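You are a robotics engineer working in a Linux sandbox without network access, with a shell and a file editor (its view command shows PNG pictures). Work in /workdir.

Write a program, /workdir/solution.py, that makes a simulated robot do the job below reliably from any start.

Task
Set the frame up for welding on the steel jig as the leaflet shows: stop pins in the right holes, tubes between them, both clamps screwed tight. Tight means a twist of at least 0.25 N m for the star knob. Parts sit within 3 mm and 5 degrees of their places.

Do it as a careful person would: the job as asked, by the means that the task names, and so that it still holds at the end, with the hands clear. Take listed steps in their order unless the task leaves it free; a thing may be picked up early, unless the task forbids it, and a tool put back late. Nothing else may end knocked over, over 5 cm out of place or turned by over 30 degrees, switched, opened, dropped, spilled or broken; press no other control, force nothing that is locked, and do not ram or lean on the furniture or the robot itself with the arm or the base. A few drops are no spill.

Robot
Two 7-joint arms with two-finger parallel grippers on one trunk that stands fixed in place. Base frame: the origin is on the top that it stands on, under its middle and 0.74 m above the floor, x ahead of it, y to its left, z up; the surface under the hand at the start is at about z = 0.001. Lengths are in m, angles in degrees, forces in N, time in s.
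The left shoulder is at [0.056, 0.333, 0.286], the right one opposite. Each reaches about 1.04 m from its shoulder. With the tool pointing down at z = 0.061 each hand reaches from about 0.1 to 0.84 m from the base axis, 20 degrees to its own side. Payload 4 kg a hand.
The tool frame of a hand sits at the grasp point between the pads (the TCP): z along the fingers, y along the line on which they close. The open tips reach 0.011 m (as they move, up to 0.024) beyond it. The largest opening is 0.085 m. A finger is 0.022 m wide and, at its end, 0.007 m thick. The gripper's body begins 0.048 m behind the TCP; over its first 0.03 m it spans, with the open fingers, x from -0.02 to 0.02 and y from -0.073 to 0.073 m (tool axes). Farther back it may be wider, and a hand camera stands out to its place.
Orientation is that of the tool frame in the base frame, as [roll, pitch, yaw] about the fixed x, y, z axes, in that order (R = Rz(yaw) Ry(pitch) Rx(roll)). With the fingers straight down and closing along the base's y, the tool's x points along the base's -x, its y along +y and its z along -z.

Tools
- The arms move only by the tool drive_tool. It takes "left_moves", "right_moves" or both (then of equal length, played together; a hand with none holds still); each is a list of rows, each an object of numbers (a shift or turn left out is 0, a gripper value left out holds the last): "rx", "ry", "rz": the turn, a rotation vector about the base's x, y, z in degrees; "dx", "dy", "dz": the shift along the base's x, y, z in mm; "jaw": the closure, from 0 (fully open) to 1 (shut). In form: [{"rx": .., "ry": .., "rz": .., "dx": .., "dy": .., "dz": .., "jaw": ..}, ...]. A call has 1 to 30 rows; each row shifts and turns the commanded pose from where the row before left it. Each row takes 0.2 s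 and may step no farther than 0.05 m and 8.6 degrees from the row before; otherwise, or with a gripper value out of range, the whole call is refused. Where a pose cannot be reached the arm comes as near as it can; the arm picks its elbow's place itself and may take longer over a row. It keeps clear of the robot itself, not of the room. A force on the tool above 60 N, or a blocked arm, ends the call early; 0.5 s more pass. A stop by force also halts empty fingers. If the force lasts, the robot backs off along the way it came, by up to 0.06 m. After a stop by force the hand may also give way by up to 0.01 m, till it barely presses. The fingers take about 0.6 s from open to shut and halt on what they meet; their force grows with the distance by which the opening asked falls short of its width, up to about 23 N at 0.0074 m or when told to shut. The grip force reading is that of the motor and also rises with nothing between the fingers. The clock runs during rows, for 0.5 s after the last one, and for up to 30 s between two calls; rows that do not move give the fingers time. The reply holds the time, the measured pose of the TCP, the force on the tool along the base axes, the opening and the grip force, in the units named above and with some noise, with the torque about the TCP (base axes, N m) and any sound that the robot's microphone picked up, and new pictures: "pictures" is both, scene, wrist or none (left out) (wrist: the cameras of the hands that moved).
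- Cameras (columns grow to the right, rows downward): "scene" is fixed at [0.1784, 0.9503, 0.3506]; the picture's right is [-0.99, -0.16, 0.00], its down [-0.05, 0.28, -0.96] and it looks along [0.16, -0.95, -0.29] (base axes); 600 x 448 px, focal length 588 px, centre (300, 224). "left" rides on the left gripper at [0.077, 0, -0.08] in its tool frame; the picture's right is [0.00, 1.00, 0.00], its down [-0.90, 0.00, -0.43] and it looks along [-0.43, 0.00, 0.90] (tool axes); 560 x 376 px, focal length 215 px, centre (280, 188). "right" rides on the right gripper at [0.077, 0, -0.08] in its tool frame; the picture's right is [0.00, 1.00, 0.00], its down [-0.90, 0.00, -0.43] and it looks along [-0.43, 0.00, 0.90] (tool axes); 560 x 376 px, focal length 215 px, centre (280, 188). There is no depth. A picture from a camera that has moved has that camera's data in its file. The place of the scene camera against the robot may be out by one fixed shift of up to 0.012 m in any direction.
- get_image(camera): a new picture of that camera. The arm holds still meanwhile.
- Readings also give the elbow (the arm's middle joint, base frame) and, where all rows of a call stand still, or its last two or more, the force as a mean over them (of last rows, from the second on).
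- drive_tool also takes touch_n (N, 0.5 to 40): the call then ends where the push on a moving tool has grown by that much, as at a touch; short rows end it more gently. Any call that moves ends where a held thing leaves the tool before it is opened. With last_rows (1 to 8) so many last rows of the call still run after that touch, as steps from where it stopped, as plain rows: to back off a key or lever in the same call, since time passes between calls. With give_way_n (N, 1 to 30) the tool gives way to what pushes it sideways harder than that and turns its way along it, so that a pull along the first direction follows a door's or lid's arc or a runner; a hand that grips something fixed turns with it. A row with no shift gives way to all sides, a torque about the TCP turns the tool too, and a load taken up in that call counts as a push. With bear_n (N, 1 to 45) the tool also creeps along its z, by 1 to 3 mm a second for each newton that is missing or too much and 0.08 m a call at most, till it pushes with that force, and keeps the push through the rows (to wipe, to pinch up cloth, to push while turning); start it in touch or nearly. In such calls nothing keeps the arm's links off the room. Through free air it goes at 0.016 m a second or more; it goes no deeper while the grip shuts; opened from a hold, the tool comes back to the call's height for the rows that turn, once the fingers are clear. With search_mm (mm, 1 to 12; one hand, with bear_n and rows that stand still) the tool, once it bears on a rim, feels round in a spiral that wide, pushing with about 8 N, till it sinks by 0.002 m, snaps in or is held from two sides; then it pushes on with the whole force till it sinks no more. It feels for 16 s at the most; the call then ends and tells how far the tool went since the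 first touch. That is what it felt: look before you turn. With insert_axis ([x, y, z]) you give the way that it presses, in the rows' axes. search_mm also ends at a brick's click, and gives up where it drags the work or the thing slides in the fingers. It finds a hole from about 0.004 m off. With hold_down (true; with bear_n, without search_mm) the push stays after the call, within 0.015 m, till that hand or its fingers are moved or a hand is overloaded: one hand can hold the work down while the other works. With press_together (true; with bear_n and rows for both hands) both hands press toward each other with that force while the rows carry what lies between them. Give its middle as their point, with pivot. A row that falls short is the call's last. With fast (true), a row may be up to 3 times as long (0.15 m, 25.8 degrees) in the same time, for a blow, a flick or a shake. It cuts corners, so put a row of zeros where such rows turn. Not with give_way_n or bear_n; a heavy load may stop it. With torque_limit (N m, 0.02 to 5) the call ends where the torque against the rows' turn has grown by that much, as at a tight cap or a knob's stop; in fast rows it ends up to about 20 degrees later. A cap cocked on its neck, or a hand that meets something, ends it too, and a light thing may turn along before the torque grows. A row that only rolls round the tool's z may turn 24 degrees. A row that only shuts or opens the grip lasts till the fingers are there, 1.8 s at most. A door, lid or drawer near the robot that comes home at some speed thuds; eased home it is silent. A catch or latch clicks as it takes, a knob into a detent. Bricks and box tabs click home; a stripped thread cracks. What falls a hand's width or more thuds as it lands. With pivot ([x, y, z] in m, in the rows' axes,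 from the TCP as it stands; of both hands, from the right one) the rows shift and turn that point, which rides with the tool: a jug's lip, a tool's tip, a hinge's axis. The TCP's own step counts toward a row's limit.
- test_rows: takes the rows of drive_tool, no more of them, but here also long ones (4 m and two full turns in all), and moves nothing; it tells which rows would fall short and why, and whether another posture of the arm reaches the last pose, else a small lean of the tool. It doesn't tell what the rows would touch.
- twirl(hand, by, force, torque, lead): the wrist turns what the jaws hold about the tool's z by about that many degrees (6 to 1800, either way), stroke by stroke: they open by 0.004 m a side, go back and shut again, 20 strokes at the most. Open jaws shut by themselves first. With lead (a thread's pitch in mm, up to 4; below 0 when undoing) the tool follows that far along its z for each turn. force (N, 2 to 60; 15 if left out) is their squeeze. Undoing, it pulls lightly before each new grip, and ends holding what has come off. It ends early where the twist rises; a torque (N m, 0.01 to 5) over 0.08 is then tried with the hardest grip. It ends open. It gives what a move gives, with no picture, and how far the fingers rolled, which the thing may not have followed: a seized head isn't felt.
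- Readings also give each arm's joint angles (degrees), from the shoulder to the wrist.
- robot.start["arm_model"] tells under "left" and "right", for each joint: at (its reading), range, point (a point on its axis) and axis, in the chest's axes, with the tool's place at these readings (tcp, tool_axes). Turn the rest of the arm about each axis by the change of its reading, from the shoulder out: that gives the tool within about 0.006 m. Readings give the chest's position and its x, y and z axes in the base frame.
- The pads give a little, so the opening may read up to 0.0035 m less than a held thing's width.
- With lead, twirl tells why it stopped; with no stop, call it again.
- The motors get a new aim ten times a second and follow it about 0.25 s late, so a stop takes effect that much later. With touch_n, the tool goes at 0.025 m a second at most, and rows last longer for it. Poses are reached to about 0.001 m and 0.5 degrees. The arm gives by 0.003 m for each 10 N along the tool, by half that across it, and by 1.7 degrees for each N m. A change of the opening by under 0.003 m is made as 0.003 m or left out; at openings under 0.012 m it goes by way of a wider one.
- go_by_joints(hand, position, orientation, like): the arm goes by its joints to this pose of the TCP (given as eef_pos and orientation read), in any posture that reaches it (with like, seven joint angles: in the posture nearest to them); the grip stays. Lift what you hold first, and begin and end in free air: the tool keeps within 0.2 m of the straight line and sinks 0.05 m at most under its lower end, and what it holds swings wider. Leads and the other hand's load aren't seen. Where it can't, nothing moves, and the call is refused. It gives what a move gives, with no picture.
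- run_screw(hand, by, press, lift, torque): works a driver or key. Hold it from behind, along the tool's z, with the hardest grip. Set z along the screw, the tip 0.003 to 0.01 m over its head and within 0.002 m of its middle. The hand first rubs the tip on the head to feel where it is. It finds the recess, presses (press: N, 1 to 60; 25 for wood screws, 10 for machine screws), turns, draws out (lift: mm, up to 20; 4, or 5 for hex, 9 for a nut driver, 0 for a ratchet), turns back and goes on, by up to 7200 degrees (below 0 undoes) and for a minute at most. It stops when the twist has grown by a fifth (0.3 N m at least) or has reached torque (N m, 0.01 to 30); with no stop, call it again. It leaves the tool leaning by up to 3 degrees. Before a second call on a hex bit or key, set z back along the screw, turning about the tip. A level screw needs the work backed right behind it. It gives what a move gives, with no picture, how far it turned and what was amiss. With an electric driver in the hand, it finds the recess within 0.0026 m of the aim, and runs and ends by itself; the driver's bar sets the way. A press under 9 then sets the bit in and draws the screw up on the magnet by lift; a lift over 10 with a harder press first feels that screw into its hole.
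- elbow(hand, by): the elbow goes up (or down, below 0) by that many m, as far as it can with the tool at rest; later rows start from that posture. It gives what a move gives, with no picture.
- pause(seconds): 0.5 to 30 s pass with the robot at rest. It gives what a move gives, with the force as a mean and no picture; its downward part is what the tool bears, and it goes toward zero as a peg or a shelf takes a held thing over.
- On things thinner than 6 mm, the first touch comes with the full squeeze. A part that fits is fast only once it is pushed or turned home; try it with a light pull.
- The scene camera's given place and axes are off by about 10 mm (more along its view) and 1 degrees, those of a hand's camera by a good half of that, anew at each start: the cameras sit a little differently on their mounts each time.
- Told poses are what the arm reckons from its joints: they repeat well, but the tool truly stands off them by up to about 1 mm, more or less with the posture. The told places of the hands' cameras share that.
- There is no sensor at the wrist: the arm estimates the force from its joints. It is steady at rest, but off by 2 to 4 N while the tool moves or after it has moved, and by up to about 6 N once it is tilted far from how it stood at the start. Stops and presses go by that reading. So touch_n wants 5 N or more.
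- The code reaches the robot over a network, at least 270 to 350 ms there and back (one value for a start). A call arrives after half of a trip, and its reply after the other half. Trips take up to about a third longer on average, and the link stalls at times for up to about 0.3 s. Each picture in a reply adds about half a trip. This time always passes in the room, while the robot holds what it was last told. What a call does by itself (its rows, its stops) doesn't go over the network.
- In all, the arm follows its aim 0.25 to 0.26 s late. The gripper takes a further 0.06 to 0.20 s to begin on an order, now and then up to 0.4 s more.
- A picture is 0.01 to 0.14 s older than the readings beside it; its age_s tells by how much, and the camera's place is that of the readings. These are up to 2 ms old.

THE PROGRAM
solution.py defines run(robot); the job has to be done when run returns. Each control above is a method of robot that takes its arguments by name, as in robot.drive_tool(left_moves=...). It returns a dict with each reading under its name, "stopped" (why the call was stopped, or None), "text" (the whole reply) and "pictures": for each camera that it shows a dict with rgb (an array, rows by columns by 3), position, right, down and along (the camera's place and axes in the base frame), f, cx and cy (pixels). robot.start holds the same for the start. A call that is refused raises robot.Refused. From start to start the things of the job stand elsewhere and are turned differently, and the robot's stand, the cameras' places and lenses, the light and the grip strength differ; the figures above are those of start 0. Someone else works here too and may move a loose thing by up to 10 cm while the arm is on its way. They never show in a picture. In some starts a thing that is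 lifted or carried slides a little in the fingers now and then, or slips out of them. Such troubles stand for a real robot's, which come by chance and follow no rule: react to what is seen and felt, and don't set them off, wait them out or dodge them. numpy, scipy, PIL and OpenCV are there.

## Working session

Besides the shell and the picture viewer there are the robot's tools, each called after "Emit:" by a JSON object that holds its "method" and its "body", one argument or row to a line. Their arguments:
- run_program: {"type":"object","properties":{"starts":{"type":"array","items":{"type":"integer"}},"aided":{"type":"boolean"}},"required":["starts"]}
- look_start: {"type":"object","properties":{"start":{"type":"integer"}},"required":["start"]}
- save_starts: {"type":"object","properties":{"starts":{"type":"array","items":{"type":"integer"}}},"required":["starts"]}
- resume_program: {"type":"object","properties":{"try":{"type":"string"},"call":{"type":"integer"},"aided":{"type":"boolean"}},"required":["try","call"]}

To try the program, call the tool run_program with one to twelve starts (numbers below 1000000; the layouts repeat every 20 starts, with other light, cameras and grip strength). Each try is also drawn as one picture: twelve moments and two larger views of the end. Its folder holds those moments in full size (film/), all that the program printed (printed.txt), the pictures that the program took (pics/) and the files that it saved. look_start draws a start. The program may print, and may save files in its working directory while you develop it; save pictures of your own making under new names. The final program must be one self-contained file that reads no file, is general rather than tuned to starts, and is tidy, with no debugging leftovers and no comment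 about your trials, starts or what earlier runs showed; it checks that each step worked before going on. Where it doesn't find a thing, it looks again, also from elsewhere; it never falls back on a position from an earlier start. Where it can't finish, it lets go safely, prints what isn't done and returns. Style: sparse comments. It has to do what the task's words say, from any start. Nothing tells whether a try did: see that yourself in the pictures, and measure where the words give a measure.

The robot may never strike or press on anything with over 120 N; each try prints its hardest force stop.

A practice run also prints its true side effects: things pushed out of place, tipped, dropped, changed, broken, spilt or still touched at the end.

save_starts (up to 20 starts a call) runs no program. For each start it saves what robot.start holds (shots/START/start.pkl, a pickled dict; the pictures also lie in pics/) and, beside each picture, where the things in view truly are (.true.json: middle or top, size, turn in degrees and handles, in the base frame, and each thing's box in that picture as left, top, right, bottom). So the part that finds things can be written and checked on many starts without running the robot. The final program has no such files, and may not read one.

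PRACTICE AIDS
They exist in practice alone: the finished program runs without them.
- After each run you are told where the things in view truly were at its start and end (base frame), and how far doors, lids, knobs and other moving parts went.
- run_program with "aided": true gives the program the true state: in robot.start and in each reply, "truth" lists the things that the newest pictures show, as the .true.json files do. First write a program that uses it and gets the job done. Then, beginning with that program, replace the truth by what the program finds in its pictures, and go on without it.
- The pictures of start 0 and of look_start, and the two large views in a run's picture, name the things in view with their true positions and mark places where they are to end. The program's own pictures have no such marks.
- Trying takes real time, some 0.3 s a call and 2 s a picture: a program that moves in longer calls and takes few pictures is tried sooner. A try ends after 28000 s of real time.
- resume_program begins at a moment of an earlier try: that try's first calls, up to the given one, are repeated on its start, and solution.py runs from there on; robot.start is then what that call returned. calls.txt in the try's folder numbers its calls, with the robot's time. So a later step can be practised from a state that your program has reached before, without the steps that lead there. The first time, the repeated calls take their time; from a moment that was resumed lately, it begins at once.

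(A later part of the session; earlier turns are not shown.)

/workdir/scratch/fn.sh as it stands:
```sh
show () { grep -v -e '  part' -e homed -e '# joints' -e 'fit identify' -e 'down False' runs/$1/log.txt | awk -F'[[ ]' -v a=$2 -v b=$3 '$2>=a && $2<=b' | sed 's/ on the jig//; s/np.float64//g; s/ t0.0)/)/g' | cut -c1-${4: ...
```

```bash
cd /workdir; cp -r src old/src_v5; for r in runs/020_start*; do echo -n "${r#runs/020_} "; grep -e '# twirl' -e TIGHT $r/log.txt | sed "s/.*fingers rolled: //; s/', 'strokes: /\//; s/', 'stopped: the twist at the wrist rose to the torque asked for/R/; s/'\]//; s/.*TIGHT.* mm on the jig/=>/; s/ t0.0//; s/\.0\//\//" | tr '\n' ' '; echo; done; . scratch/fn.sh; for s in 19 20 37 18; do echo $s; awk '/== cross/,/== clamp/' runs/020_start$s/log.txt | grep -e homed -e down -e INSPECT -e 'fit in_hand' | cut -c1-220;  done
```

```text
start18 1030/6 720/5 373/5R 1/2R => True (-0.0 50.0 40.0 y-37.7) 810/6 720/5 578/6R 0/2R => True (0.2 -49.5 40.0 y30.8) 
start19 810/6 720/5 604/6R 1/2R => True (0.2 50.0 40.0 y29.0) 1030/6 720/5 360/5R 0/2R => True (-0.2 -49.9 40.0 y30.9) 
start20 810/6 720/5 585/7R 45/2 15/2R 0/2R => True (0.1 50.1 40.0 y27.5) 830/6 720/5 634/6 152/6R 45/2 1/2R => True (0.2 -49.3 40.0 y-20.4) 
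start21 790/5 720/5 610/6R 0/2R => True (0.4 50.0 40.0 y19.6) 810/6 720/5 578/6R 1/2R => True (0.5 -49.9 40.0 y17.2) 
start22 830/6 720/5 553/6R 1/2R => True (0.2 50.3 40.0 y19.1) 1030/6 720/5 400/6R 1/2R => True (-0.6 -50.0 40.0 y14.7) 
start23 810/6 720/5 585/6R 23/2R 1/2R => True (0.4 49.9 40.0 y13.6) 830/6 720/5 553/6R 1/2R => True (0.2 -49.9 40.0 y16.8) 
start24 980/6 720/5 424/5R 1/2R => True (-0.3 49.6 40.0 y30.7) 1030/6 720/5 373/5R 1/2R => True (0.1 -50.3 40.0 y-1.4) 
start25 790/5 720/5 604/7R 45/1 1/2R => True (0.4 49.7 40.0 y30.3) 1030/6 730/5 372/5R 45/1 19/2R 1/2R => True (0.1 -50.1 40.0 y33.8) 
start26 1030/6 750/5 328/4R 1/2R => True (-0.4 50.1 40.0 y-36.5) 830/6 720/5 553/6R 0/2R => True (0.3 -50.2 40.0 y16.4) 
start28 810/6 720/5 579/6R 28/2R 0/2R => True (-0.2 50.0 40.0 y14.3) 830/6 720/5 553/6R 1/2R => True (0.1 -50.3 40.0 y17.0) 
start34 850/6 720/5 540/6R 1/2R => True (-0.2 50.0 40.0 y19.2) 810/6 720/5 604/6R 0/2R => True (0.1 -50.1 40.0 y-17.5) 
start37 820/6 720/5 578/6R 19/2R 1/2R => True (0.0 50.0 40.0 y23.8) 840/6 720/5 553/6R 1/2R => True (0.1 -50.0 40.0 y17.7) 
19
[342 578s]    fit in_hand cross tube (438.1 -422.2 -0.2 y173.2 t0.2) sh1.00 m0.99 ag0.99 ti0.90 err[ 0.2 -0.2 -0.7] yaw-97.0 tilt0
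[345 587s]    fit in_hand cross tube (383.2 6.2 75.9 y-179.5 t0.0) sh1.00 m0.91 ag0.84 ti0.94 err[0.2 0.2 0.4] yaw-90.0 tilt0
[350 592s]   homed [-0.3  0.5 27.9] [0.16 0.14 0.02] [ 32  38 -22 100  18  46 -62]
[351 595s]   down True [-0.1  0.8  2.1] [-0.3, 1.2, -0.7]
[353 597s]    fit in_hand cross tube (383.0 6.4 76.0 y-179.3 t0.7) sh1.00 m0.90 ag0.76 ti0.92 err[ 0.1  0.4 -0.5] yaw-89.0 tilt1
[358 602s]   homed [-0.  -0.  28.1] [ 0.12 -0.03 -0.18] [ 33  38 -20 100  18  45 -62]
[359 605s]   down True [0.4 0.5 2.7] [-0.6, 0.8, 1.7]
[361 607s]    fit in_hand cross tube (383.3 6.9 76.1 y-179.8 t0.5) sh1.00 m0.94 ag0.91 ti0.91 err[ 0.4 -0.2 -0.4] yaw-90.0 tilt0
[366 612s]   homed [-0.6  0.3 27.7] [-0.18  0.17 -0.18] [ 34  38 -20 100  18  45 -63]
[367 615s]   down True [0.5 0.5 2.8] [-0.1, 0.8, 1.4]
[369 617s]    fit in_hand cross tube (383.7 7.8 75.7 y-179.8 t0.3) sh1.00 m0.94 ag0.89 ti0.91 err[ 0.7 -0.2  0.2] yaw-90.0 tilt0
[374 622s]   homed [ 0.3 -0.3 27.8] [-0.18  0.17 -0.15] [ 34  38 -19 100  17  45 -62]
[375 625s]   down True [0.9 0.  2.1] [0.2, 0.9, -0.9]
[377 628s]    fit in_hand cross tube (382.9 5.9 76.2 y-179.8 t0.3) sh1.00 m0.89 ag0.82 ti0.92 err[-0.2 -0.1 -0.3] yaw-90.0 tilt1
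[382 632s]   homed [ 0.7 -0.  27.9] [ 0.23  0.14 -0.11] [ 34  38 -19 100  17  45 -61]
[383 634s]   down True [ 0.8  0.6 24.2] [-0.5, 1.3, -1.0]
[385 636s]    fit in_hand cross tube (384.0 6.4 75.6 y-179.6 t0.3) sh1.00 m0.91 ag0.84 ti0.93 err[-0.   0.4  0.1] yaw-90.0 tilt0
[390 641s]   homed [-0.   0.6 27.7] [-0.47  0.04  0.07] [ 35  38 -18 100  17  45 -61]
[391 644s]   down True [0.5 1.  2.9] [1.2, 1.0, 2.3]
[393 646s]    fit in_hand cross tube (380.1 4.2 75.9 y179.9 t0.3) sh1.00 m0.93 ag0.87 ti0.91 err[ 0.2  0.3 -0.6] yaw-90.0 tilt0
[398 651s]   homed [ 0.1 -0.  28.5] [-0.28  0.09  0.05] [ 35  38 -18 100  16  45 -61]
[399 654s]   down True [ 0.6 -0.1  2.5] [0.5, 1.7, 0.0]
[401 656s]    fit in_hand cross tube (381.8 5.6 75.8 y180.0 t0.2) sh1.00 m0.93 ag0.89 ti0.91 err[-0.1 -0.4 -0.7] yaw-90.0 tilt0
[406 661s]   homed [-0.2 -0.3 27.7] [-0.08 -0.02  0.05] [ 35  37 -17 101  16  44 -60]
[407 664s]   down True [0.4 0.4 1.5] [0.2, -0.2, 0.1]
[411 669s] INSPECT [('cross', '(-1.4 -0.0 0.0 y179.4 t0.0)'), ('long ', '(0.7 -2.1 -0.0 y0.0 t0.0)'), ('long ', '(0.4 -1.6 -0.0 y0.1 t0.0)'), ('short', '(-1.2 0.1 25.0 y180.0 t180.0)'), ('short', '(-0.1 0.6 0.0 y0.3 t0.0
20
[450 845s]    fit in_hand cross tube (441.8 -425.5 0.1 y-152.7 t0.3) sh1.00 m1.00 ag1.00 ti0.77 err[-0.2 -0.4 -0.4] yaw-62.0 tilt0
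[453 853s]    fit in_hand cross tube (382.5 3.7 76.8 y-179.9 t0.2) sh1.00 m0.95 ag0.87 ti0.89 err[ 0.5 -1.3 -0.7] yaw-90.0 tilt0
[458 858s]   homed [ 0.4  0.5 28.1] [ 0.   -0.04 -0.37] [ 48  36   3 101  -2  43 -44]
[459 860s]   down True [ 0.8 -0.1 22.3] [0.5, 1.3, 0.3]
[461 862s]    fit in_hand cross tube (382.8 3.2 76.7 y179.9 t3.1) sh1.00 m0.96 ag0.92 ti0.91 err[ 0.1 -0.8 -0.9] yaw-90.0 tilt4
[466 867s]   homed [ 0.2 -0.3 28. ] [ 0.04 -0.03 -0.06] [ 46  36   2  99  -4  46 -42]
[467 870s]   down True [-0.   0.1  1.2] [0.7, 1.2, 1.2]
[471 875s] INSPECT [('cross', '(-0.3 -0.8 0.0 y-179.6 t0.0)'), ('long ', '(0.4 -0.7 0.0 y0.1 t0.0)'), ('long ', '(-0.0 -1.5 0.0 y-0.0 t0.0)'), ('short', '(-0.2 -0.6 0.0 y-0.1 t0.0)'), ('short', '(1.0 0.0 -0.0 y0.1 t0.0)'
37
[354 621s]    fit in_hand cross tube (450.9 -452.3 0.1 y1.0 t0.1) sh1.00 m0.99 ag0.99 ti0.66 err[-0.1 -0.2 -0.4] yaw-89.0 tilt0
[358 632s]    fit in_hand cross tube (381.7 -45.3 72.6 y-179.4 t3.6) sh1.00 m0.94 ag0.90 ti0.77 err[-0.1 -0.2 -0.9] yaw91.0 tilt4
[363 637s]   homed [-0.4 -0.1 28.4] [ 0.43 -0.04 -0.04] [ 12  43 -42 100  31  52 -65]
[364 640s]   down True [-0.1  0.  -0.2] [0.1, 1.0, 2.5]
[372 653s] INSPECT [('cross', '(0.2 -0.1 -0.0 y-178.9 t0.0)'), ('long ', '(0.9 -1.6 0.0 y-0.2 t0.0)'), ('long ', '(-0.0 -1.1 0.0 y0.1 t0.0)'), ('short', '(-0.6 0.0 0.0 y-0.2 t0.0)'), ('short', '(-1.0 0.7 -0.0 y-0.0 t0.0)
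18
[348 620s]    fit in_hand cross tube (475.7 -340.2 0.5 y161.9 t0.2) sh1.00 m0.99 ag0.97 ti0.88 err[-0.4 -0.2  0. ] yaw72.0 tilt0
[351 629s]    fit in_hand cross tube (379.4 104.2 75.2 y-179.4 t0.3) sh1.00 m0.95 ag0.91 ti0.97 err[ 0.5  0.3 -0.3] yaw91.0 tilt0
[356 634s]   homed [-0.   0.2 27.5] [-0.12  0.39  0.51] [ 42  46 -20  83  18  54 -66]
[357 637s]   down True [0.6 0.2 2.8] [-1.5, 2.5, 1.3]
[359 640s]    fit in_hand cross tube (380.0 104.0 75.7 y-179.1 t0.6) sh1.00 m0.91 ag0.86 ti0.89 err[-0.1  0.   0.2] yaw91.0 tilt1
[364 645s]   homed [-0.  -0.3 27.8] [-0.19 -0.09 -0.1 ] [ 42  46 -20  83  17  54 -66]
[365 648s]   down True [0.4 0.5 0.1] [1.5, 1.0, 1.1]
[369 652s] INSPECT [('cross', '(0.7 -0.5 0.0 y-179.6 t0.0)'), ('long ', '(0.2 -1.6 0.0 y0.3 t0.0)'), ('long ', '(1.3 -0.9 0.0 y-0.4 t0.0)'), ('short', '(-0.8 -0.2 0.0 y0.0 t0.0)'), ('short', '(1.0 -0.5 -0.0 y0.1 t0.0)')]
```

```bash
cd /workdir && ls -ld --time-style=full-iso runs/01[6-9]* runs/020* | awk '{print $7,$9}' | cut -c1-8,19-; . scratch/fn.sh; grep -e '== ' -e 'end, cpu' runs/020_start25/log.txt | sed 's/ at x.*try/ try/' | tr '\n' ';'; echo; grep -e DETOUR -e SHUN -e 'no travel' -e DRAG -e REFUSED -e missing runs/020_start*/log.txt | cut -c9-190 | sed 's/np.float64//g'
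```

```text
19:59:58 runs/016_start17
20:21:12 runs/017_start17
22:33:06 runs/018_start17
00:06:27 runs/019_start17
00:39:43 runs/020_start18
00:40:31 runs/020_start19
00:49:01 runs/020_start20
00:38:42 runs/020_start21
00:41:37 runs/020_start22
00:39:00 runs/020_start23
00:40:50 runs/020_start24
00:49:24 runs/020_start25
00:42:04 runs/020_start26
00:39:25 runs/020_start28
00:39:25 runs/020_start34
00:40:39 runs/020_start37
[71 170s] == stop pin try 1 cpu 17;[99 230s] == stop pin try 1 cpu 25;[120 270s] == stop pin try 1 cpu 32;[140 306s] == stop pin try 1 cpu 38;[160 343s] == stop pin try 1 cpu 45;[182 388s] == stop pin try 1 cpu 53;[202 425s] == stop pin try 1 cpu 61;[222 460s] == stop pin try 1 cpu 69;[242 495s] == long tube try 1 cpu 78;[265 535s] == long tube try 1 cpu 87;[288 576s] == short tube try 1 cpu 95;[315 628s] == short tube try 1 cpu 106;[343 680s] == cross tube try 1 cpu 115;[364 721s] == clamp bar try 1 cpu 125;[386 765s] == clamp bar try 1 cpu 135;[407 807s] == star knob try 1 cpu 145;[453 1116s] == star knob try 1 cpu 161;[466 1182s] == star knob try 2 cpu 214;[486 1248s] == star knob try 3 cpu 250;[492 1276s] == star knob try 4 cpu 272;[499 1310s] == star knob try 5 cpu 296;[543 1596s] end, cpu 298;
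_start18/log.txt:[64 147s] missing []
_start19/log.txt:[66 143s] missing []
_start20/log.txt:[56 120s] missing []
_start20/log.txt:[295 536s] DETOUR long tube (289.1 254.7 12.5 y-179.6 t90.0) ('left', 'pick', '(235.8 266.8 37.6 y0.4 t165.0)', 'drop', '(97.0 222.7 33.0 y11.9 t126.5)', 'gap', 0.03
_start20/log.txt:[405 768s]   SHUN pick right (426.2 -349.7 26.5 y3.2 t180.0)
_start20/log.txt:[408 772s]   SHUN pick right (429.9 -349.5 26.0 y3.2 t165.0)
_start20/log.txt:[478 897s]   SHUN pick left (211.7 -245.0 25.6 y-71.9 t165.0)
_start21/log.txt:[62 140s] missing []
_start22/log.txt:[101 256s] missing []
_start23/log.txt:[74 175s] missing []
_start24/log.txt:[63 147s] missing []
_start24/log.txt:[432 762s]   SHUN pick right (388.5 52.9 117.0 y-7.8 t180.0)
_start25/log.txt:[71 170s] missing []
_start25/log.txt:[71 170s] DETOUR star knob (385.7 -81.8 -0.0 y11.2 t0.0) ('right', 'pick', '(385.0 -92.2 37.5 y-93.8 t150.0)', 'drop', '(161.0 92.2 37.5 y-15.0 t150.0)', 'gap', 0.05
_start25/log.txt:[76 187s] DETOUR star knob (384.8 -76.6 -0.0 y20.7 t0.0) None
_start25/log.txt:[99 230s] DETOUR star knob (384.8 -76.6 -0.0 y20.7 t0.0) None
_start25/log.txt:[120 270s] DETOUR star knob (384.8 -76.6 -0.0 y20.7 t0.0) None
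_start25/log.txt:[140 306s] DETOUR star knob (384.8 -76.6 -0.0 y20.7 t0.0) None
_start25/log.txt:[160 343s] DETOUR star knob (384.8 -76.6 -0.0 y20.7 t0.0) None
_start25/log.txt:[182 388s] DETOUR star knob (384.8 -76.6 -0.0 y20.7 t0.0) None
_start25/log.txt:[202 425s] DETOUR star knob (384.8 -76.6 -0.0 y20.7 t0.0) None
_start25/log.txt:[222 460s] DETOUR star knob (384.8 -76.6 -0.0 y20.7 t0.0) None
_start25/log.txt:[242 495s] DETOUR star knob (384.8 -76.6 -0.0 y20.7 t0.0) None
_start25/log.txt:[265 535s] DETOUR star knob (384.8 -76.6 -0.0 y20.7 t0.0) None
_start25/log.txt:[288 576s] DETOUR star knob (384.8 -76.6 -0.0 y20.7 t0.0) None
_start25/log.txt:[315 628s] DETOUR star knob (384.8 -76.6 -0.0 y20.7 t0.0) None
_start25/log.txt:[343 680s] DETOUR star knob (384.8 -76.6 -0.0 y20.7 t0.0) None
_start25/log.txt:[364 721s] DETOUR star knob (384.8 -76.6 -0.0 y20.7 t0.0) None
_start25/log.txt:[386 765s] DETOUR star knob (384.8 -76.6 -0.0 y20.7 t0.0) None
_start25/log.txt:[407 807s] DETOUR star knob (384.8 -76.6 -0.0 y20.7 t0.0) None
_start25/log.txt:[453 1116s] DETOUR star knob (384.8 -76.6 -0.0 y20.7 t0.0) None
_start25/log.txt:[453 1116s] DRAG star knob False
_start25/log.txt:[466 1182s] DETOUR star knob (340.2 -3.9 62.0 y22.3 t128.5) None
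_start25/log.txt:[486 1248s] DRAG star knob True
_start25/log.txt:[486 1248s] DETOUR star knob (338.1 120.0 49.1 y-178.6 t75.4) None
_start25/log.txt:[486 1248s] DRAG star knob False
_start25/log.txt:[492 1276s] DETOUR star knob (339.9 144.3 54.6 y-0.2 t84.9) None
_start25/log.txt:[492 1276s] DRAG star knob False
_start26/log.txt:[92 224s] missing []
_start26/log.txt:[410 746s]   SHUN pick right (283.4 127.3 61.5 y0.1 t180.0)
_start28/log.txt:[63 149s] missing []
_start34/log.txt:[67 155s] missing []
_start37/log.txt:[66 152s] missing []
_start37/log.txt:[345 603s]   SHUN pick right (451.0 -452.2 26.5 y1.0 t180.0)
```

```bash
cd /workdir; ls; wc -l src/*.py; cat build.sh; cat scratch/fn.sh
```

```text
build.sh
old
pics
runs
scratch
shots
solution.py
src
start0
  164 src/10_geometry.py
  159 src/15_parts.py
  187 src/20_vision.py
  160 src/25_fit.py
  213 src/30_arm.py
  108 src/40_bench.py
  276 src/45_lookout.py
  264 src/48_handler.py
  282 src/50_job.py
   13 src/90_run.py
   20 src/dev_arm.py
   87 src/dev_log.py
 1933 total
#!/bin/sh
cd /workdir; cat src/[0-9]*.py > solution.py
[ -n "$1" ] && cat src/dev_$1.py >> solution.py
python3 -c "import ast;ast.parse(open('solution.py').read())" && wc -l solution.py
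show () { grep -v -e '  part' -e homed -e '# joints' -e 'fit identify' -e 'down False' runs/$1/log.txt | awk -F'[[ ]' -v a=$2 -v b=$3 '$2>=a && $2<=b' | sed 's/ on the jig//; s/np.float64//g; s/ t0.0)/)/g' | cut -c1-${4:-200}; }
```

```bash
cd /workdir; cat src/10_geometry.py src/15_parts.py
```

```text
"""Sets the tube frame up on the welding jig: stop pins, tubes, clamp bars, star knobs."""
from collections import namedtuple
from functools import cached_property, lru_cache
from itertools import islice, product, takewhile

import cv2
import numpy as np
from scipy import ndimage
from scipy.optimize import least_squares
from scipy.spatial.transform import Rotation

UP = np.array([0.0, 0.0, 1.0])
CHANCE = np.random.default_rng(0)
PLATE_Z, STUD_Z, RACK_Z = 0.035, 0.087, 0.026
THREAD, LEAD = 0.0097, 0.0015
HOLES = np.array([(0.05 * i, 0.05 * j, 0.0) for i in range(-2, 3) for j in range(-3, 4)
                  if (i, abs(j)) != (0, 1)])


def turn(axis, degrees):
    return Rotation.from_rotvec(np.radians(degrees) * np.asarray(axis, float)).as_matrix()


def pose(p=(0, 0, 0), yaw=0.0, R=None):
    T = np.eye(4)
    T[:3, :3] = turn(UP, yaw) if R is None else R
    T[:3, 3] = p
    return T


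def inv(T):
    return pose(-T[:3, :3].T @ T[:3, 3], R=T[:3, :3].T)


def apply(T, points):
    return np.asarray(points, float) @ T[:3, :3].T + T[:3, 3]


def shifted(T, by):
    return pose(T[:3, 3] + by, R=T[:3, :3])


def twist(x):
    """A pose from a shift in m and a rotation vector in radians."""
    return pose(x[:3], R=Rotation.from_rotvec(x[3:6]).as_matrix())


def rotvec(R):
    return Rotation.from_matrix(R).as_rotvec(degrees=True)


def apart(A, B):
    """Distance in m and angle in degrees between two poses."""
    return np.linalg.norm(A[:3, 3] - B[:3, 3]), np.linalg.norm(rotvec(A[:3, :3] @ B[:3, :3].T))


def unit(v):
    return v / np.maximum(np.linalg.norm(v, axis=-1, keepdims=True), 1e-9)


def wrap(degrees):
    return (degrees + 180) % 360 - 180


def heading(v):
    return np.degrees(np.arctan2(v[1], v[0]))


def tool_axes(yaw, lean=0.0):
    """Fingers down, the camera looking toward yaw; a positive lean lowers the camera."""
    return turn(UP, yaw) @ turn((0, 1, 0), 180 - lean)


def away(tool):
    """The steepest way up that lies in the plane between the fingers."""
    return unit(UP - tool[2, 1] * tool[:3, 1])


def ring(radius, n):
    a = np.arange(n) * 2 * np.pi / n
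    return radius * np.c_[np.cos(a), np.sin(a)]


def ramp(x, low, high):
    return np.clip((x - low) / (high - low), 0, 1)


class Box:
    """An obstacle: a box round a pose, rounded by a radius."""

    def __init__(self, T, half, radius=0.0):
        self.T, self.half, self.radius = T, np.array(half, float), radius

    @classmethod
    def rod(cls, a, b, radius):
        z = unit(b - a)
        x = unit(np.cross(z, (0.6, 0.8, 0.01)))
        return cls(pose((a + b) / 2, R=np.c_[x, np.cross(z, x), z]),
                   (0, 0, np.linalg.norm(b - a) / 2), radius)

    def moved(self, T):
        return Box(T @ self.T, self.half, self.radius)

    @property
    def top(self):
        return self.T[2, 3] + np.abs(self.T[2, :3]) @ self.half + self.radius

    def local(self, points):
        return (points - self.T[:3, 3]) @ self.T[:3, :3]

    def distance(self, points):
        d = np.abs(self.local(points)) - self.half
        return np.linalg.norm(np.maximum(d, 0), axis=-1) + np.minimum(d.max(-1), 0) - self.radius

    def hides(self, points, eye):
        start = self.local(eye)
        way = self.local(points) - start + 1e-9
        half = (self.half + 0.85 * self.radius) * np.sign(way)
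        enter, leave = ((-half - start) / way).max(-1), ((half - start) / way).min(-1)
        return (enter < leave) & (leave > 0) & (enter < 0.985)


def clearance(balls, T, obstacles):
    """The least distance from balls (x, y, z, radius) carried by the poses T to the obstacles."""
    T = np.reshape(T, (-1, 4, 4))
    points = balls[:, :3] @ T[:, :3, :3].transpose(0, 2, 1) + T[:, None, :3, 3]
    middle = points.mean((0, 1))
    reach = (np.linalg.norm(points - middle, axis=-1) + balls[:, 3]).max()
    least = 0.1
    for box in obstacles:
        if box.distance(middle) - reach < least:
            least = min(least, (box.distance(points) - balls[:, 3]).min())
    return least


def tip_reach(gap):
    """How far the finger tips stand beyond the TCP at an opening."""
    return np.interp(gap, [0, 0.025, 0.042, 0.06, 0.085], [0.024, 0.0235, 0.0222, 0.019, 0.011])


def hand_balls(gap):
    tip, y = tip_reach(gap), gap / 2
    finger = [(x, y + 0.0035, tip - back, 0.0035) for x in (-0.0075, 0, 0.0075)
              for back in (0.0035, 0.013, 0.023, 0.033)]
    finger += [(0, y + 0.011, tip - 0.048, 0.014), (0, y + 0.018, tip - 0.064, 0.017),
               (0, 0.035 + gap / 4, -0.068, 0.02)]
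    body = [(0, 0, -0.1, 0.042), (0, 0, -0.15, 0.047), (0, 0, -0.21, 0.048), (0, 0, -0.26, 0.05),
            (0, 0, -0.31, 0.06), (0.079, 0, -0.086, 0.026), (0.055, 0, -0.165, 0.04)]
    return np.array(finger + [(x, -y, z, r) for x, y, z, r in finger] + body)


def finger_boxes(gap):
    """What of the gripper stands in its own camera's picture."""
    tip, y = tip_reach(gap), gap / 2
    boxes = [Box(pose((0, 0, -0.075)), (0.022, 0.04, 0.022))]
    for side in (1, -1):
        knuckle, root = np.array([0, side * (y + 0.011), tip - 0.04]), np.array([0, side * 0.016, -0.07])
        z = unit(knuckle - root)
        link = pose((knuckle + root) / 2, R=np.c_[(1, 0, 0), np.cross(z, (1, 0, 0)), z])
        boxes += [Box(pose((0, side * (y + 0.0045), tip - 0.019)), (0.012, 0.0045, 0.02)),
                  Box(pose((0, side * (y + 0.012), tip - 0.033)), (0.009, 0.008, 0.016)),
                  Box(pose((0, side * (y + 0.026), tip - 0.062)), (0.015, 0.02, 0.022)),
                  Box(link, (0.02, 0.006, np.linalg.norm(knuckle - root) / 2))]
    return boxes


def prism_edges(outline, low, high, bevel=(0, 0), caps=(1, -1)):
    """Points on a prism's edges: place, direction, the two faces' normals, edge number, curved side."""
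    curved = len(outline) > 4
    along = np.c_[unit(np.roll(outline, -1, 0) - outline), np.zeros(len(outline))]
    out = np.cross(along, UP)
    rows = []
    for i, (a, b) in enumerate(zip(outline, np.roll(outline, -1, 0))):
        n = 1 if curved else int(np.clip(np.linalg.norm(b - a) / 0.003, 3, 16))
        for cap in caps:
            number = i * 4 // len(outline) + 5 * (cap + 1)
            inset, z = (bevel[1], high) if cap > 0 else (bevel[0], low)
            rows += [(*(a + s * (b - a) - inset * out[i, :2]), z, *along[i], *out[i], *(cap * UP), number, 0)
                     for s in 0.06 + 0.88 * (np.arange(n) + 0.5) / n]
        n = min(int((high - low) / 0.004), 8 if curved else 3)
        rows += [(*a, low + (high - low) * s, *UP, *out[i - 1], *out[i], 20 + i * 4 // len(outline), curved)
                 for s in (np.arange(n) + 0.5) / max(n, 1)]
    return np.array(rows)


class Kind:
    """The shape of one sort of part; its frame lies in the face that it rests on when in place."""

    def __init__(self, name, count, colour, prisms, marks, symmetries, stances, sides):
        self.name, self.count, self.colour, self.symmetries = name, count, colour, np.array(symmetries)
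        self.solids, edges, skin, balls = [], [], [], []
        for outline, low, high, *bevel in prisms:
            middle, half = (outline.max(0) + outline.min(0)) / 2, np.ptp(outline, axis=0) / 2
            round_off = 0.005 * (len(outline) > 4)
            self.solids.append(Box(pose((*middle, (low + high) / 2)),
                                   np.r_[half, (high - low) / 2] - round_off, round_off))
            edges.append(prism_edges(outline, low, high, *bevel))
            rim = edges[-1][edges[-1][:, 11] > 0.5][::2]
            for cap, z in ((1, high), (-1, low)):
                skin += [(*(p[:2] - 0.004 * p[6:8]), z, *(cap * UP)) for p in rim]
            skin += [(*p[:2], (low + high) / 2, *p[6:9]) for p in rim]
            balls += [(*p, z, 0) for p in np.vstack([rim[:, :2], outline[:4]]) for z in (low, high)]
        for k, solid in enumerate(self.solids):
            edges = [rows if j == k else rows[solid.distance(rows[:, :3]) > 1e-5] for j, rows in enumerate(edges)]
        for outline, face in marks:
            rows = prism_edges(outline, 0, 0, caps=(1,))
            rows[:, :3], rows[:, 3:6] = apply(face, rows[:, :3]), rows[:, 3:6] @ face[:3, :3].T
            rows[:, 6:12], rows[:, 12] = np.tile(face[:3, 2], 2), 0
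            edges.append(rows)
        self.edges = np.vstack([rows + np.eye(14)[12] * 100 * k for k, rows in enumerate(edges)])
        self.skin, self.balls = np.array(skin), np.array(balls)
        self.middle = UP * (self.balls[:, 2].min() + self.balls[:, 2].max()) / 2
        self.length = np.ptp(self.balls[:, 0])
        self.slender = self.length > 0.1
        self.stances = [SAME] + [self.standing(turn((1, 0, 0), roll)) for roll in stances]
        self.twins = self.lookalikes()
        self.grips = [grip for side in sides for grip in self.grips_from(*side)]
        self.grip_axes = np.array([grip.T[:3, 2] for grip in self.grips])

    def lookalikes(self):
        """The turns of the part that leave its main body where it is."""
        body, twins = self.solids[0].T, []
        for roll, yaw in product(range(0, 360, 90 if self.colour == 'steel' else 180), (0, 180)):
            twin = body @ pose(R=turn((1, 0, 0), roll) @ turn(UP, yaw)) @ inv(body)
            if not any(np.allclose(twin, other @ S) for other in twins for S in self.symmetries):
                twins.append(twin)
        return twins

    def standing(self, R):
        return pose(-UP * (self.balls[:, :3] @ R[2]).min(), R=R)

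    def releases(self):
        """The ways to let the part go on the bench top, each with the stance that it falls into."""
        tips = (0, 38, -38) if self.slender else (0,)
        return [(self.standing(turn((1, 0, 0), tip) @ stance[:3, :3]), stance)
                for stance in self.stances[self is PIN:] for tip in tips]

    def grips_from(self, cost, frame, width, depth, leans):
        """Poses of the tool in the part's frame, each with a cost and the part's width there."""
        offsets = [s for s in (0, 0.02, -0.02, 0.04, -0.04, 0.06, -0.06) if abs(s) < 0.3 * self.length]
        flips = (0,) if any(np.allclose(S, HALF) for S in self.symmetries) else (0, 180)
        for flip, lean, offset, short in product(flips, leans, offsets, (0, 0.004, 0.008, 0.012, 0.015)):
            if depth - short > (-0.006 if self.slender else 0):
                R = tool_axes(flip, lean)
                tcp = np.array([offset, 0, 0]) + R[:, 2] * (depth - short - tip_reach(width))
                yield Grip(cost + abs(offset) * 80 + short * 250, frame @ pose(tcp, R=R), width)

    def slants(self, T):
        """For each grip, how near to straight down the tool can be at a part that lies at T."""
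        down = -(T @ self.symmetries)[:, 2, :3] @ self.grip_axes.T
        return np.degrees(np.arccos(np.clip(down.max(0), -1, 1)))

    def tilt(self, T):
        """How far from upright a part lies."""
        return np.degrees(np.arccos(np.clip((T @ self.symmetries)[:, 2, 2].max(), -1, 1)))

    def alike(self, A, B):
        """The pose that looks like A and is turned least from B."""
        if self is PIN:
            M = A[:3, :3].T @ B[:3, :3]
            return A @ pose(yaw=heading((M[0, 0] + M[1, 1], M[1, 0] - M[0, 1])))
        return max(A @ self.symmetries, key=lambda T: np.trace(T[:3, :3].T @ B[:3, :3]))

    def level(self, mm):
        """The spread of a search among level poses."""
        return mm, mm, 0, 0, 0, mm * 0.1 / self.length if self.slender else 12

    def loose(self, mm):
        yaw = self.level(mm)[5]
        return mm, mm, mm, 2.5 * mm, 2 * yaw if self.slender else 10, yaw

    def boxes(self, T):
        return [solid.moved(T) for solid in self.solids]


def mitred(length):
    return np.array([(-length / 2, -0.0125), (length / 2, -0.0125),
                     (length / 2 - 0.025, 0.0125), (0.025 - length / 2, 0.0125)])


def oblong(x, y, middle=(0, 0)):
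    return np.array([(-x, -y), (x, -y), (x, y), (-x, y)]) / 2 + middle


def turned_over(height, axis):
    return pose((0, 0, height), R=turn(axis, 180))


def rolled(height, degrees):
    return pose((0, 0, height), R=turn((1, 0, 0), degrees))


Grip = namedtuple('Grip', 'cost T width')
SAME, HALF = np.eye(4), pose(yaw=180)
ALONG, ALL_ROUND = range(-60, 61, 15), range(-180, 180, 15)
STAR = ring(1, 36) * np.tile([0.0208, 0.0203, 0.0183, 0.0181, 0.0183, 0.0203], 6)[:, None]
TUBE_SIDES = [(0, rolled(0.0125, a), 0.025, 0.0095, ALONG) for a in (0, 90, 180, 270)]

PIN = Kind('stop pin', 8, 'brass',
           prisms=[(ring(0.0125, 24), 0, 0.038, (0, 0.0017)), (ring(0.0075, 24), -0.02, 0, (0.001, 0))],
           marks=[], symmetries=[pose(yaw=a) for a in range(0, 360, 15)], stances=(90, 180),
           sides=[(0, rolled(0.02, 0), 0.025, 0.0145, ALL_ROUND)]
           + [(4, rolled(0.009, a), 0.058, 0.0095, [0]) for a in (90, 270)])
LONG = Kind('long tube', 2, 'steel', prisms=[(mitred(0.272), 0, 0.025)],
            marks=[(oblong(0.0134, 0.009, (0, 0.008)), rolled(0.025, 0)),
                   (oblong(0.0134, 0.004), shifted(rolled(0.023, -90), (0, 0.0125, 0)))],
            symmetries=[SAME], stances=(90, 270, 180), sides=TUBE_SIDES)
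SHORT = Kind('short tube', 2, 'steel', prisms=[(mitred(0.172), 0, 0.025)], marks=[],
             symmetries=[SAME, turned_over(0.025, (0, 1, 0))], stances=(90, 270), sides=TUBE_SIDES)
CROSS = Kind('cross tube', 1, 'steel',
             prisms=[(oblong(0.122, 0.025), 0, 0.025)]
             + [(oblong(0.008, 0.012, (x, 0)), 0.023, 0.025) for x in (-0.065, 0.065)],
             marks=[], symmetries=[SAME, HALF], stances=(90, 180), sides=TUBE_SIDES)
BAR = Kind('clamp bar', 2, 'red', prisms=[(oblong(0.168, 0.028), 0, 0.015)],
           marks=[(ring(0.0055, 12), face) for face in (rolled(0.015, 0), rolled(0, 180))],
           symmetries=[SAME, HALF, turned_over(0.015, (0, 1, 0)), turned_over(0.015, (1, 0, 0))], stances=(90,),
           sides=[(0, rolled(0.0075, 0), 0.028, 0.0045, ALONG), (0, rolled(0.0075, 90), 0.015, 0.0095, ALONG)])
KNOB = Kind('star knob', 2, 'black', prisms=[(STAR, 0.012, 0.027), (ring(0.011, 24), 0, 0.012)],
            marks=[(ring(0.0053, 12), face) for face in (rolled(0.027, 0), rolled(0, 180))],
            symmetries=[pose(yaw=a) for a in range(0, 360, 60)], stances=(52, 90, 180),
            sides=[(a / 100, pose((0, 0, 0.0195), a), 0.0405, 0.0095, ALL_ROUND) for a in (0, 15, 30, 45)]
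            + [(4, rolled(0.0135, a), 0.027, 0.0095, (-15, 0, 15, 30)) for a in (90, 270)])
KINDS = [PIN, LONG, SHORT, CROSS, BAR, KNOB]
```

```bash
cd /workdir; cat src/45_lookout.py
```

```text
def around(middle, radius):
    return middle + np.c_[np.vstack([ring(radius, 12), ring(radius / 2, 6)]), np.zeros(18)]


class Lookout(Bench):
    """Finds the jig and the parts with the hand cameras."""
    STATIONS = [(0, 0.33), (0.05, -0.33), (-0.2, -0.33), (-0.22, -0.05), (-0.2, 0.25), (0.22, 0.4),
                (-0.2, 0.5), (-0.4, -0.33), (0.25, -0.38), (0, 0), (0.03, 0.55), (-0.36, 0.12)]
    LEVELS = np.array([0, RACK_Z, PLATE_Z, PLATE_Z + 0.025, PLATE_Z + 0.04])

    def __init__(self, robot):
        super().__init__(robot)
        self.last_seen = {}

    def screens(self, arm):
        return self.stands() + self.link.trunk() + self.link.other(arm).links() + arm.links()[:1]

    def look(self, arm):
        arm.move(arm.aim, pictures='wrist')
        arm.view = View(arm, self.link.reply['pictures'][arm.name], self.screens(arm))
        return arm.view

    def look_at(self, points, height, unlike=(), side=(0, 0, 0)):
        """A view of some points from above or somewhat from a side, unlike certain earlier views."""
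        middle, options = points.mean(0), []
        obstacles, balls, screens = self.obstacles(), hand_balls(Arm.FULL), self.stands() + self.link.trunk()
        for arm in self.arms:
            roll = arm.roll()
            for yaw, (lean, slant) in product(range(0, 360, 30), ((0, 6), (0, 18), (0, 32), (-20, -8), (-20, 4))):
                R = tool_axes(yaw, lean)
                eye = middle + turn(UP, yaw) @ (-height * np.tan(np.radians(slant)), 0, height)
                T = pose(eye - R @ arm.eye[:3, 3], R=R)
                cost = arm.strain(T)
                if cost < np.inf and clearance(balls, T, obstacles + self.link.berth(arm)) > 0.02:
                    steep = unit(eye - points)[:, 2] * Camera(arm, T, Arm.FULL, screens).shows(points)
                    cost += 8 * (1 - steep.mean()) + abs(arm.posture(T)[0][6] - roll) / 400 + apart(T, arm.aim)[0]
                    cost += sum(4 * ramp(np.linalg.norm(unit(v.p - middle) - unit(eye - middle)), 0.45, 0.1) for v in unlike)
                    options.append((cost + 6 * ramp(abs(unit(eye - middle) @ side), 0.45, 0.2), arm, T))
        for _, arm, T in sorted(options, key=lambda option: option[0])[:8]:
            if self.travel(arm, T, Arm.FULL):
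                return self.look(arm)
        return None

    def find_the_jig(self):
        views = [View(arm, self.link.reply['pictures'][arm.name], []) for arm in self.arms]
        guess = max(map(find_jig, views), key=lambda found: found[1])[0]
        for arm in self.arms:
            arm.move(pose((min(arm.aim[0, 3], 0.44), arm.aim[1, 3], 0.33), R=arm.aim[:3, :3]))
        views = []
        for middle in [guess[:3, 3], *((0.33, y, PLATE_Z) for y in (0, -0.25, 0.25, -0.5, 0.5))]:
            for _ in range(2):
                view = self.look_at(around(np.minimum(middle, (0.42, 1, 1)), 0.18), 0.38, views[-1:])
                if view is None:
                    break
                views.append(view)
                jig, count = find_jig(view)
                if count > 26:
                    self.jig = jig
                    return view.arm
                if count < 14:
                    break
                middle = jig[:3, 3]
        raise Stuck('the jig was not found')

    def calibrate(self, arm):
        """Finds how the camera sits on the hand, and the jig to a fraction of a millimetre."""
        views, side = [], np.sign(arm.roll()) or 1
        obstacles, balls, holes = self.obstacles(), hand_balls(Arm.FULL), apply(self.jig, HOLES)
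        for roll, height in ((115, 0.2), (60, 0.15), (0, 0.24), (-60, 0.15), (-115, 0.2), (-90, 0.27), (30, 0.2)):
            options = []
            for x, y in product((-0.12, -0.06, 0, 0.05), np.arange(-0.18, 0.19, 0.06)):
                p = apply(self.jig, (x, y, height - PLATE_Z))
                T = pose(p, R=tool_axes(heading(p - arm.foot) + 180 + side * roll))
                if arm.strain(T) < np.inf and clearance(balls, T, obstacles) > 0.02:
                    spread = min([0.14] + [np.linalg.norm(p[:2] - v.tool[:2, 3]) for v in views])
                    count = Camera(arm, T, Arm.FULL, []).shows(holes).sum()
                    options.append((arm.strain(T) - min(count, 24) / 6 - 14 * spread, T))
            if options and self.travel(arm, min(options, key=lambda option: option[0])[1], Arm.FULL):
                views.append(self.look(arm))
            if len(views) >= 5:
                eye, jig, good = calibrate(views, arm.eye, self.jig)
                if good:
                    arm.eye, arm.jig, self.jig = eye, jig, jig
                    arm.white = plate_colour(views, jig)
                    return views
        raise Stuck(f'the {arm.name} camera could not be set by the jig')

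    def find_the_leaflet(self, views):
        y = np.arange(-0.45, 0.45, 0.005)
        foot = apply(self.jig, np.c_[np.full_like(y, 0.181), y, np.full_like(y, 0.015 - PLATE_Z)])
        paper = 0
        for view in views:
            view.screens = view.screens[len(self.stands()):]
            paper = paper + view.shows(foot) * (1 - 2 * sample(view.tints['green'], view.project(foot)))
        middle = y[np.convolve(np.clip(paper, -1, 1), np.ones(85), 'same').argmax()]
        if abs(middle) < 0.2:
            self.leaflet = middle - 0.22, middle + 0.22

    def fit(self, kind, T, views, spread, without=None):
        seated = kind is PIN and T[2, 2] > 0.95
        seat = [Box(T @ pose((0, 0, -0.02)), (0.05, 0.05, 0.02))] * int(seated)
        return Fit(kind, T, views, self.things(without) + seat).refine(spread)

    def plausible(self, fit):
        """Whether a fit is good and leaves the part over the bench and outside everything else."""
        middle = apply(fit.T, fit.kind.middle)
        inner = middle + 0.6 * (apply(fit.T, fit.kind.skin[:, :3]) - middle)
        inner = inner[inner[:, 2] > middle[2] - 0.002]
        others = self.things() + self.stands() + self.link.trunk()
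        return (fit.good and cv2.pointPolygonTest(self.outline, np.float32(self.cell_of(middle)), True) > -3
                and clearance(np.c_[inner, np.zeros(len(inner))], SAME, others) > -0.003)

    def note(self, kind, T, strayed=False):
        part = Part(kind, T, strayed)
        self.parts.append(part)
        if part.middle[2] < 0.022:
            self.bare |= kind.boxes(T)[0].distance(self.floor(part.middle[2])) < 0.02
        return part

    def missing(self, kind):
        return kind.count - sum(part.kind is kind for part in self.parts)

    def map_bench(self, view):
        floor = self.floor()
        seen = view.shows(floor) & (np.linalg.norm(floor - view.p, axis=2) < 0.55)
        self.bare |= seen & (sample(view.tints['green'], view.project(floor)) > 0.6)
        solid = np.argwhere(ndimage.binary_opening(self.bare, iterations=2))
        if len(solid):
            self.outline = cv2.convexHull(solid.astype(np.int32))

    def scan(self, view, kinds, middle, radius):
        """Takes in the parts that stand upright in a view, on the bench top or in the rack."""
        for kind in kinds:
            for _, T in candidates(view, kind, SAME, RACK_Z * (kind is PIN), middle, radius, 2 * kind.count + 2):
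                if all(np.linalg.norm(part.T[:3, 3] - T[:3, 3]) > 0.015 for part in self.parts):
                    fit = self.fit(kind, T, [view], kind.level(3))
                    if fit.shown > 0.99 and self.plausible(fit) and self.missing(kind):
                        self.note(kind, fit.T)
        pins = np.array([part.T[:2, 3] for part in self.parts if part.kind is PIN])
        if self.rack is None and len(pins) == PIN.count:
            (x, y), size, yaw = cv2.minAreaRect((pins * 1000).astype(np.float32))
            self.rack = Box(pose((x / 1000, y / 1000, RACK_Z / 2), yaw), (*(np.array(size) / 2000 + 0.029), RACK_Z / 2))

    def survey(self):
        views = {station: [] for station in self.STATIONS}
        for station in self.STATIONS * 2:
            kinds = [kind for kind in KINDS if self.missing(kind)]
            if not kinds:
                return
            middle = apply(self.jig, (*station, -PLATE_Z))
            view = self.look_at(around(middle, 0.16), 0.36, views[station])
            if view:
                views[station].append(view)
                self.map_bench(view)
                self.scan(view, kinds, middle, 0.27)

    def at_rest(self, kind, T, floor, view):
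        """How a part that seems to lie at T on a level floor would rest on the things there, or None."""
        middle, along = apply(T, kind.middle), pose(yaw=heading(T[:, 0]))
        s = np.linspace(-1, 1, 31) * (kind.length / 2 - 0.006) * kind.slender
        z = np.arange(0.001, 0.1, 0.002)
        column = (middle * (1, 1, 0) + s[:, None] * along[:3, 0])[:, None] + z[:, None] * UP
        inside = np.any([box.distance(column) < 0 for box in self.things()], axis=0)
        heights, slopes = (inside * (z + 0.001)).max(1), np.linspace(-0.6, 0.6, 121)
        levels = (heights - slopes[:, None] * s).max(1)
        k = (levels + 0.005 * np.abs(slopes)).argmin()
        if abs(levels[k] - floor) > 0.012:
            return None
        ray = view.p - middle
        tilt = pose(middle, R=turn(along[:3, 1], -np.degrees(np.arctan(slopes[k])))) @ pose(-middle)
        return shifted(tilt @ T, ray / ray[2] * (levels[k] - floor))

    def sightings(self, kind, view, middle, radius, hints=()):
        """The ways in which a stray part may lie near a point, going by one view."""
        guesses, kept = [], list(hints)
        for stance, floor in product(kind.stances, (0, 0.018, 0.035, 0.055, 0.075)):
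            for score, T in candidates(view, kind, stance, floor, middle, radius, 6 + kind.count):
                guesses.append((score + 0.1 * (stance is SAME), self.at_rest(kind, T, floor, view)))
        for _, T in sorted(guesses, key=lambda guess: -guess[0]):
            if T is not None and not any(np.less(apart(kind.alike(T, other), other), (0.005, 10)).all() for other in kept):
                kept.append(T)
        fits = [self.fit(kind, T, [view], kind.loose(3)) for T in kept[:20]]
        return sorted((fit for fit in fits if fit.match > 0.6 and fit.tint > 0.3 and fit.shown > 0.4),
                      key=lambda fit: -fit.agreement - 0.15 * self.plausible(fit))

    def levelled(self, fit):
        """A fit made exactly level if it nearly is, on the nearest known height."""
        kind, T = fit.kind, fit.T
        if kind is PIN and abs(T[2, 2]) < 0.99:
            T = fit.T = T @ pose(yaw=heading(T[2, :2]) - 90)
        axis = T[:3, np.abs(T[2, :3]).argmax()]
        axis = axis * np.sign(axis[2])
        lean, middle = np.degrees(np.arccos(min(axis[2], 1))), apply(T, kind.middle)
        if lean < 12 and abs(T[2, 0]) * kind.length * kind.slender < 0.007:
            T = pose(middle, R=turn(unit(np.cross(axis, UP)), lean)) @ pose(-middle) @ T
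            base = T[2, 3] if T[2, 2] > 0.99 else apply(T, kind.balls[:, :3])[:, 2].min()
            drop = min(self.LEVELS - base, key=abs)
            level = self.fit(kind, shifted(T, UP * drop), fit.views, kind.level(2))
            if abs(drop) < 0.006 and self.evidence(level) > 0.8 * self.evidence(fit):
                return level
        return fit

    @staticmethod
    def evidence(fit):
        """How many edges bear a fit out, allowing each view its own small error of place."""
        spread = np.array([0.0007, 0.0007, 0.0007, 0.003, 0.003, 0.003])
        frame = pose(apply(fit.T, fit.kind.middle))
        return sum(Fit(fit.kind, fit.T, [view], fit.boxes).settle(frame, spread).evidence for view in fit.views)

    def identify(self, kind, guesses, views):
        """The pose, among some guesses and their lookalikes, that the views bear out best, or None."""
        fits = [self.fit(kind, T, views, kind.loose(4)) for T in guesses]
        for T in [fit.T for fit in sorted(fits, key=lambda fit: -fit.evidence)[:2] if fit.match > 0.5]:
            fits += [self.fit(kind, T @ twin, views, kind.loose(2)) for twin in kind.twins]
        fits = [fit for fit in fits if fit.shown > 0.6 and self.plausible(fit)]
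        if not fits:
            return None
        best = max(fits, key=lambda fit: self.evidence(fit) * (fit.agreement + 0.06 * abs(fit.T[2, 2])) ** 2)
        return self.levelled(best).T

    def seek(self, kind, near, hints=()):
        """Looks for a stray part, first near a point and then all over the bench."""
        near = near * (1, 1, 0)
        stations = sorted(apply(self.jig, np.c_[self.STATIONS, np.full(len(self.STATIONS), -PLATE_Z)]),
                          key=lambda station: np.linalg.norm(station - near))
        tried = []
        for middle, radius in [(near, 0.11), (near, 0.18), (near, 0.18)] + [(station, 0.2) for station in stations]:
            first = self.look_at(around(middle, radius + kind.length / 4), 0.22 + 0.7 * radius, tried[-2:])
            if first is None:
                continue
            tried.append(first)
            self.map_bench(first)
            guesses = [fit.T for fit in self.sightings(kind, first, middle, radius + 0.04, hints)[:8]]
            if not guesses:
                continue
            middle = apply(guesses[0], kind.middle)
            side = guesses[0][:3, 2] * (kind is LONG and abs(guesses[0][2, 2]) < 0.5)
            second = self.look_at(around(middle, 0.03 + kind.length / 2), 0.2 + 0.3 * kind.length, [first], side)
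            if second:
                guesses += [fit.T for fit in self.sightings(kind, second, middle, 0.07)[:4]]
                T = self.identify(kind, guesses, [first, second])
                if T is not None:
                    return self.note(kind, T, strayed=True)
        return None

    def find_again(self, part):
        self.parts.remove(part)
        self.last_seen[part.kind] = part.middle
        on_plate = shifted(part.T, UP * (PLATE_Z + part.kind.middle[2] - part.middle[2]))
        self.seek(part.kind, part.middle, [part.T, on_plate])

    def spot(self, part, view):
        """Measures a part anew; tells whether it is still there."""
        kind, level = part.kind, np.abs(part.T[2, :3]).max() > 0.99999
        for mm in (2, 6):
            fit = self.fit(kind, part.T, [view], kind.level(mm) if level else (mm, mm, 1, 2, 1, kind.level(mm)[5]), part)
            if fit.good or mm == 2 and fit.match > 0.8 and fit.tint > 0.45:
                part.T = kind.alike(fit.T, part.T)
                return True
        return False

    def in_hand(self, arm, kind, view):
        """Measures how a part sits in the fingers."""
        known = Fit(kind, view.tool @ inv(arm.grasp), [view]).rate()
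        for mm, degrees in ((2, 3), (5, 8), (12, 15)):
            fit = Fit(kind, known.T, [view]).refine((mm, 0.5, mm, 0.3, degrees, 0.3 if kind.slender else 3), view.tool)
            # An edge behind a slender part can pass for its end, so a jump has to fit clearly better.
            jump = apart(fit.T, known.T)[0] > 0.0007
            if kind.slender and known.agreement > 0.6 and fit.match < known.match + 0.03 * jump:
                return True
            if fit.agreement > 0.6:
                arm.grasp = inv(kind.alike(fit.T, known.T)) @ view.tool
                return True
        return False
```

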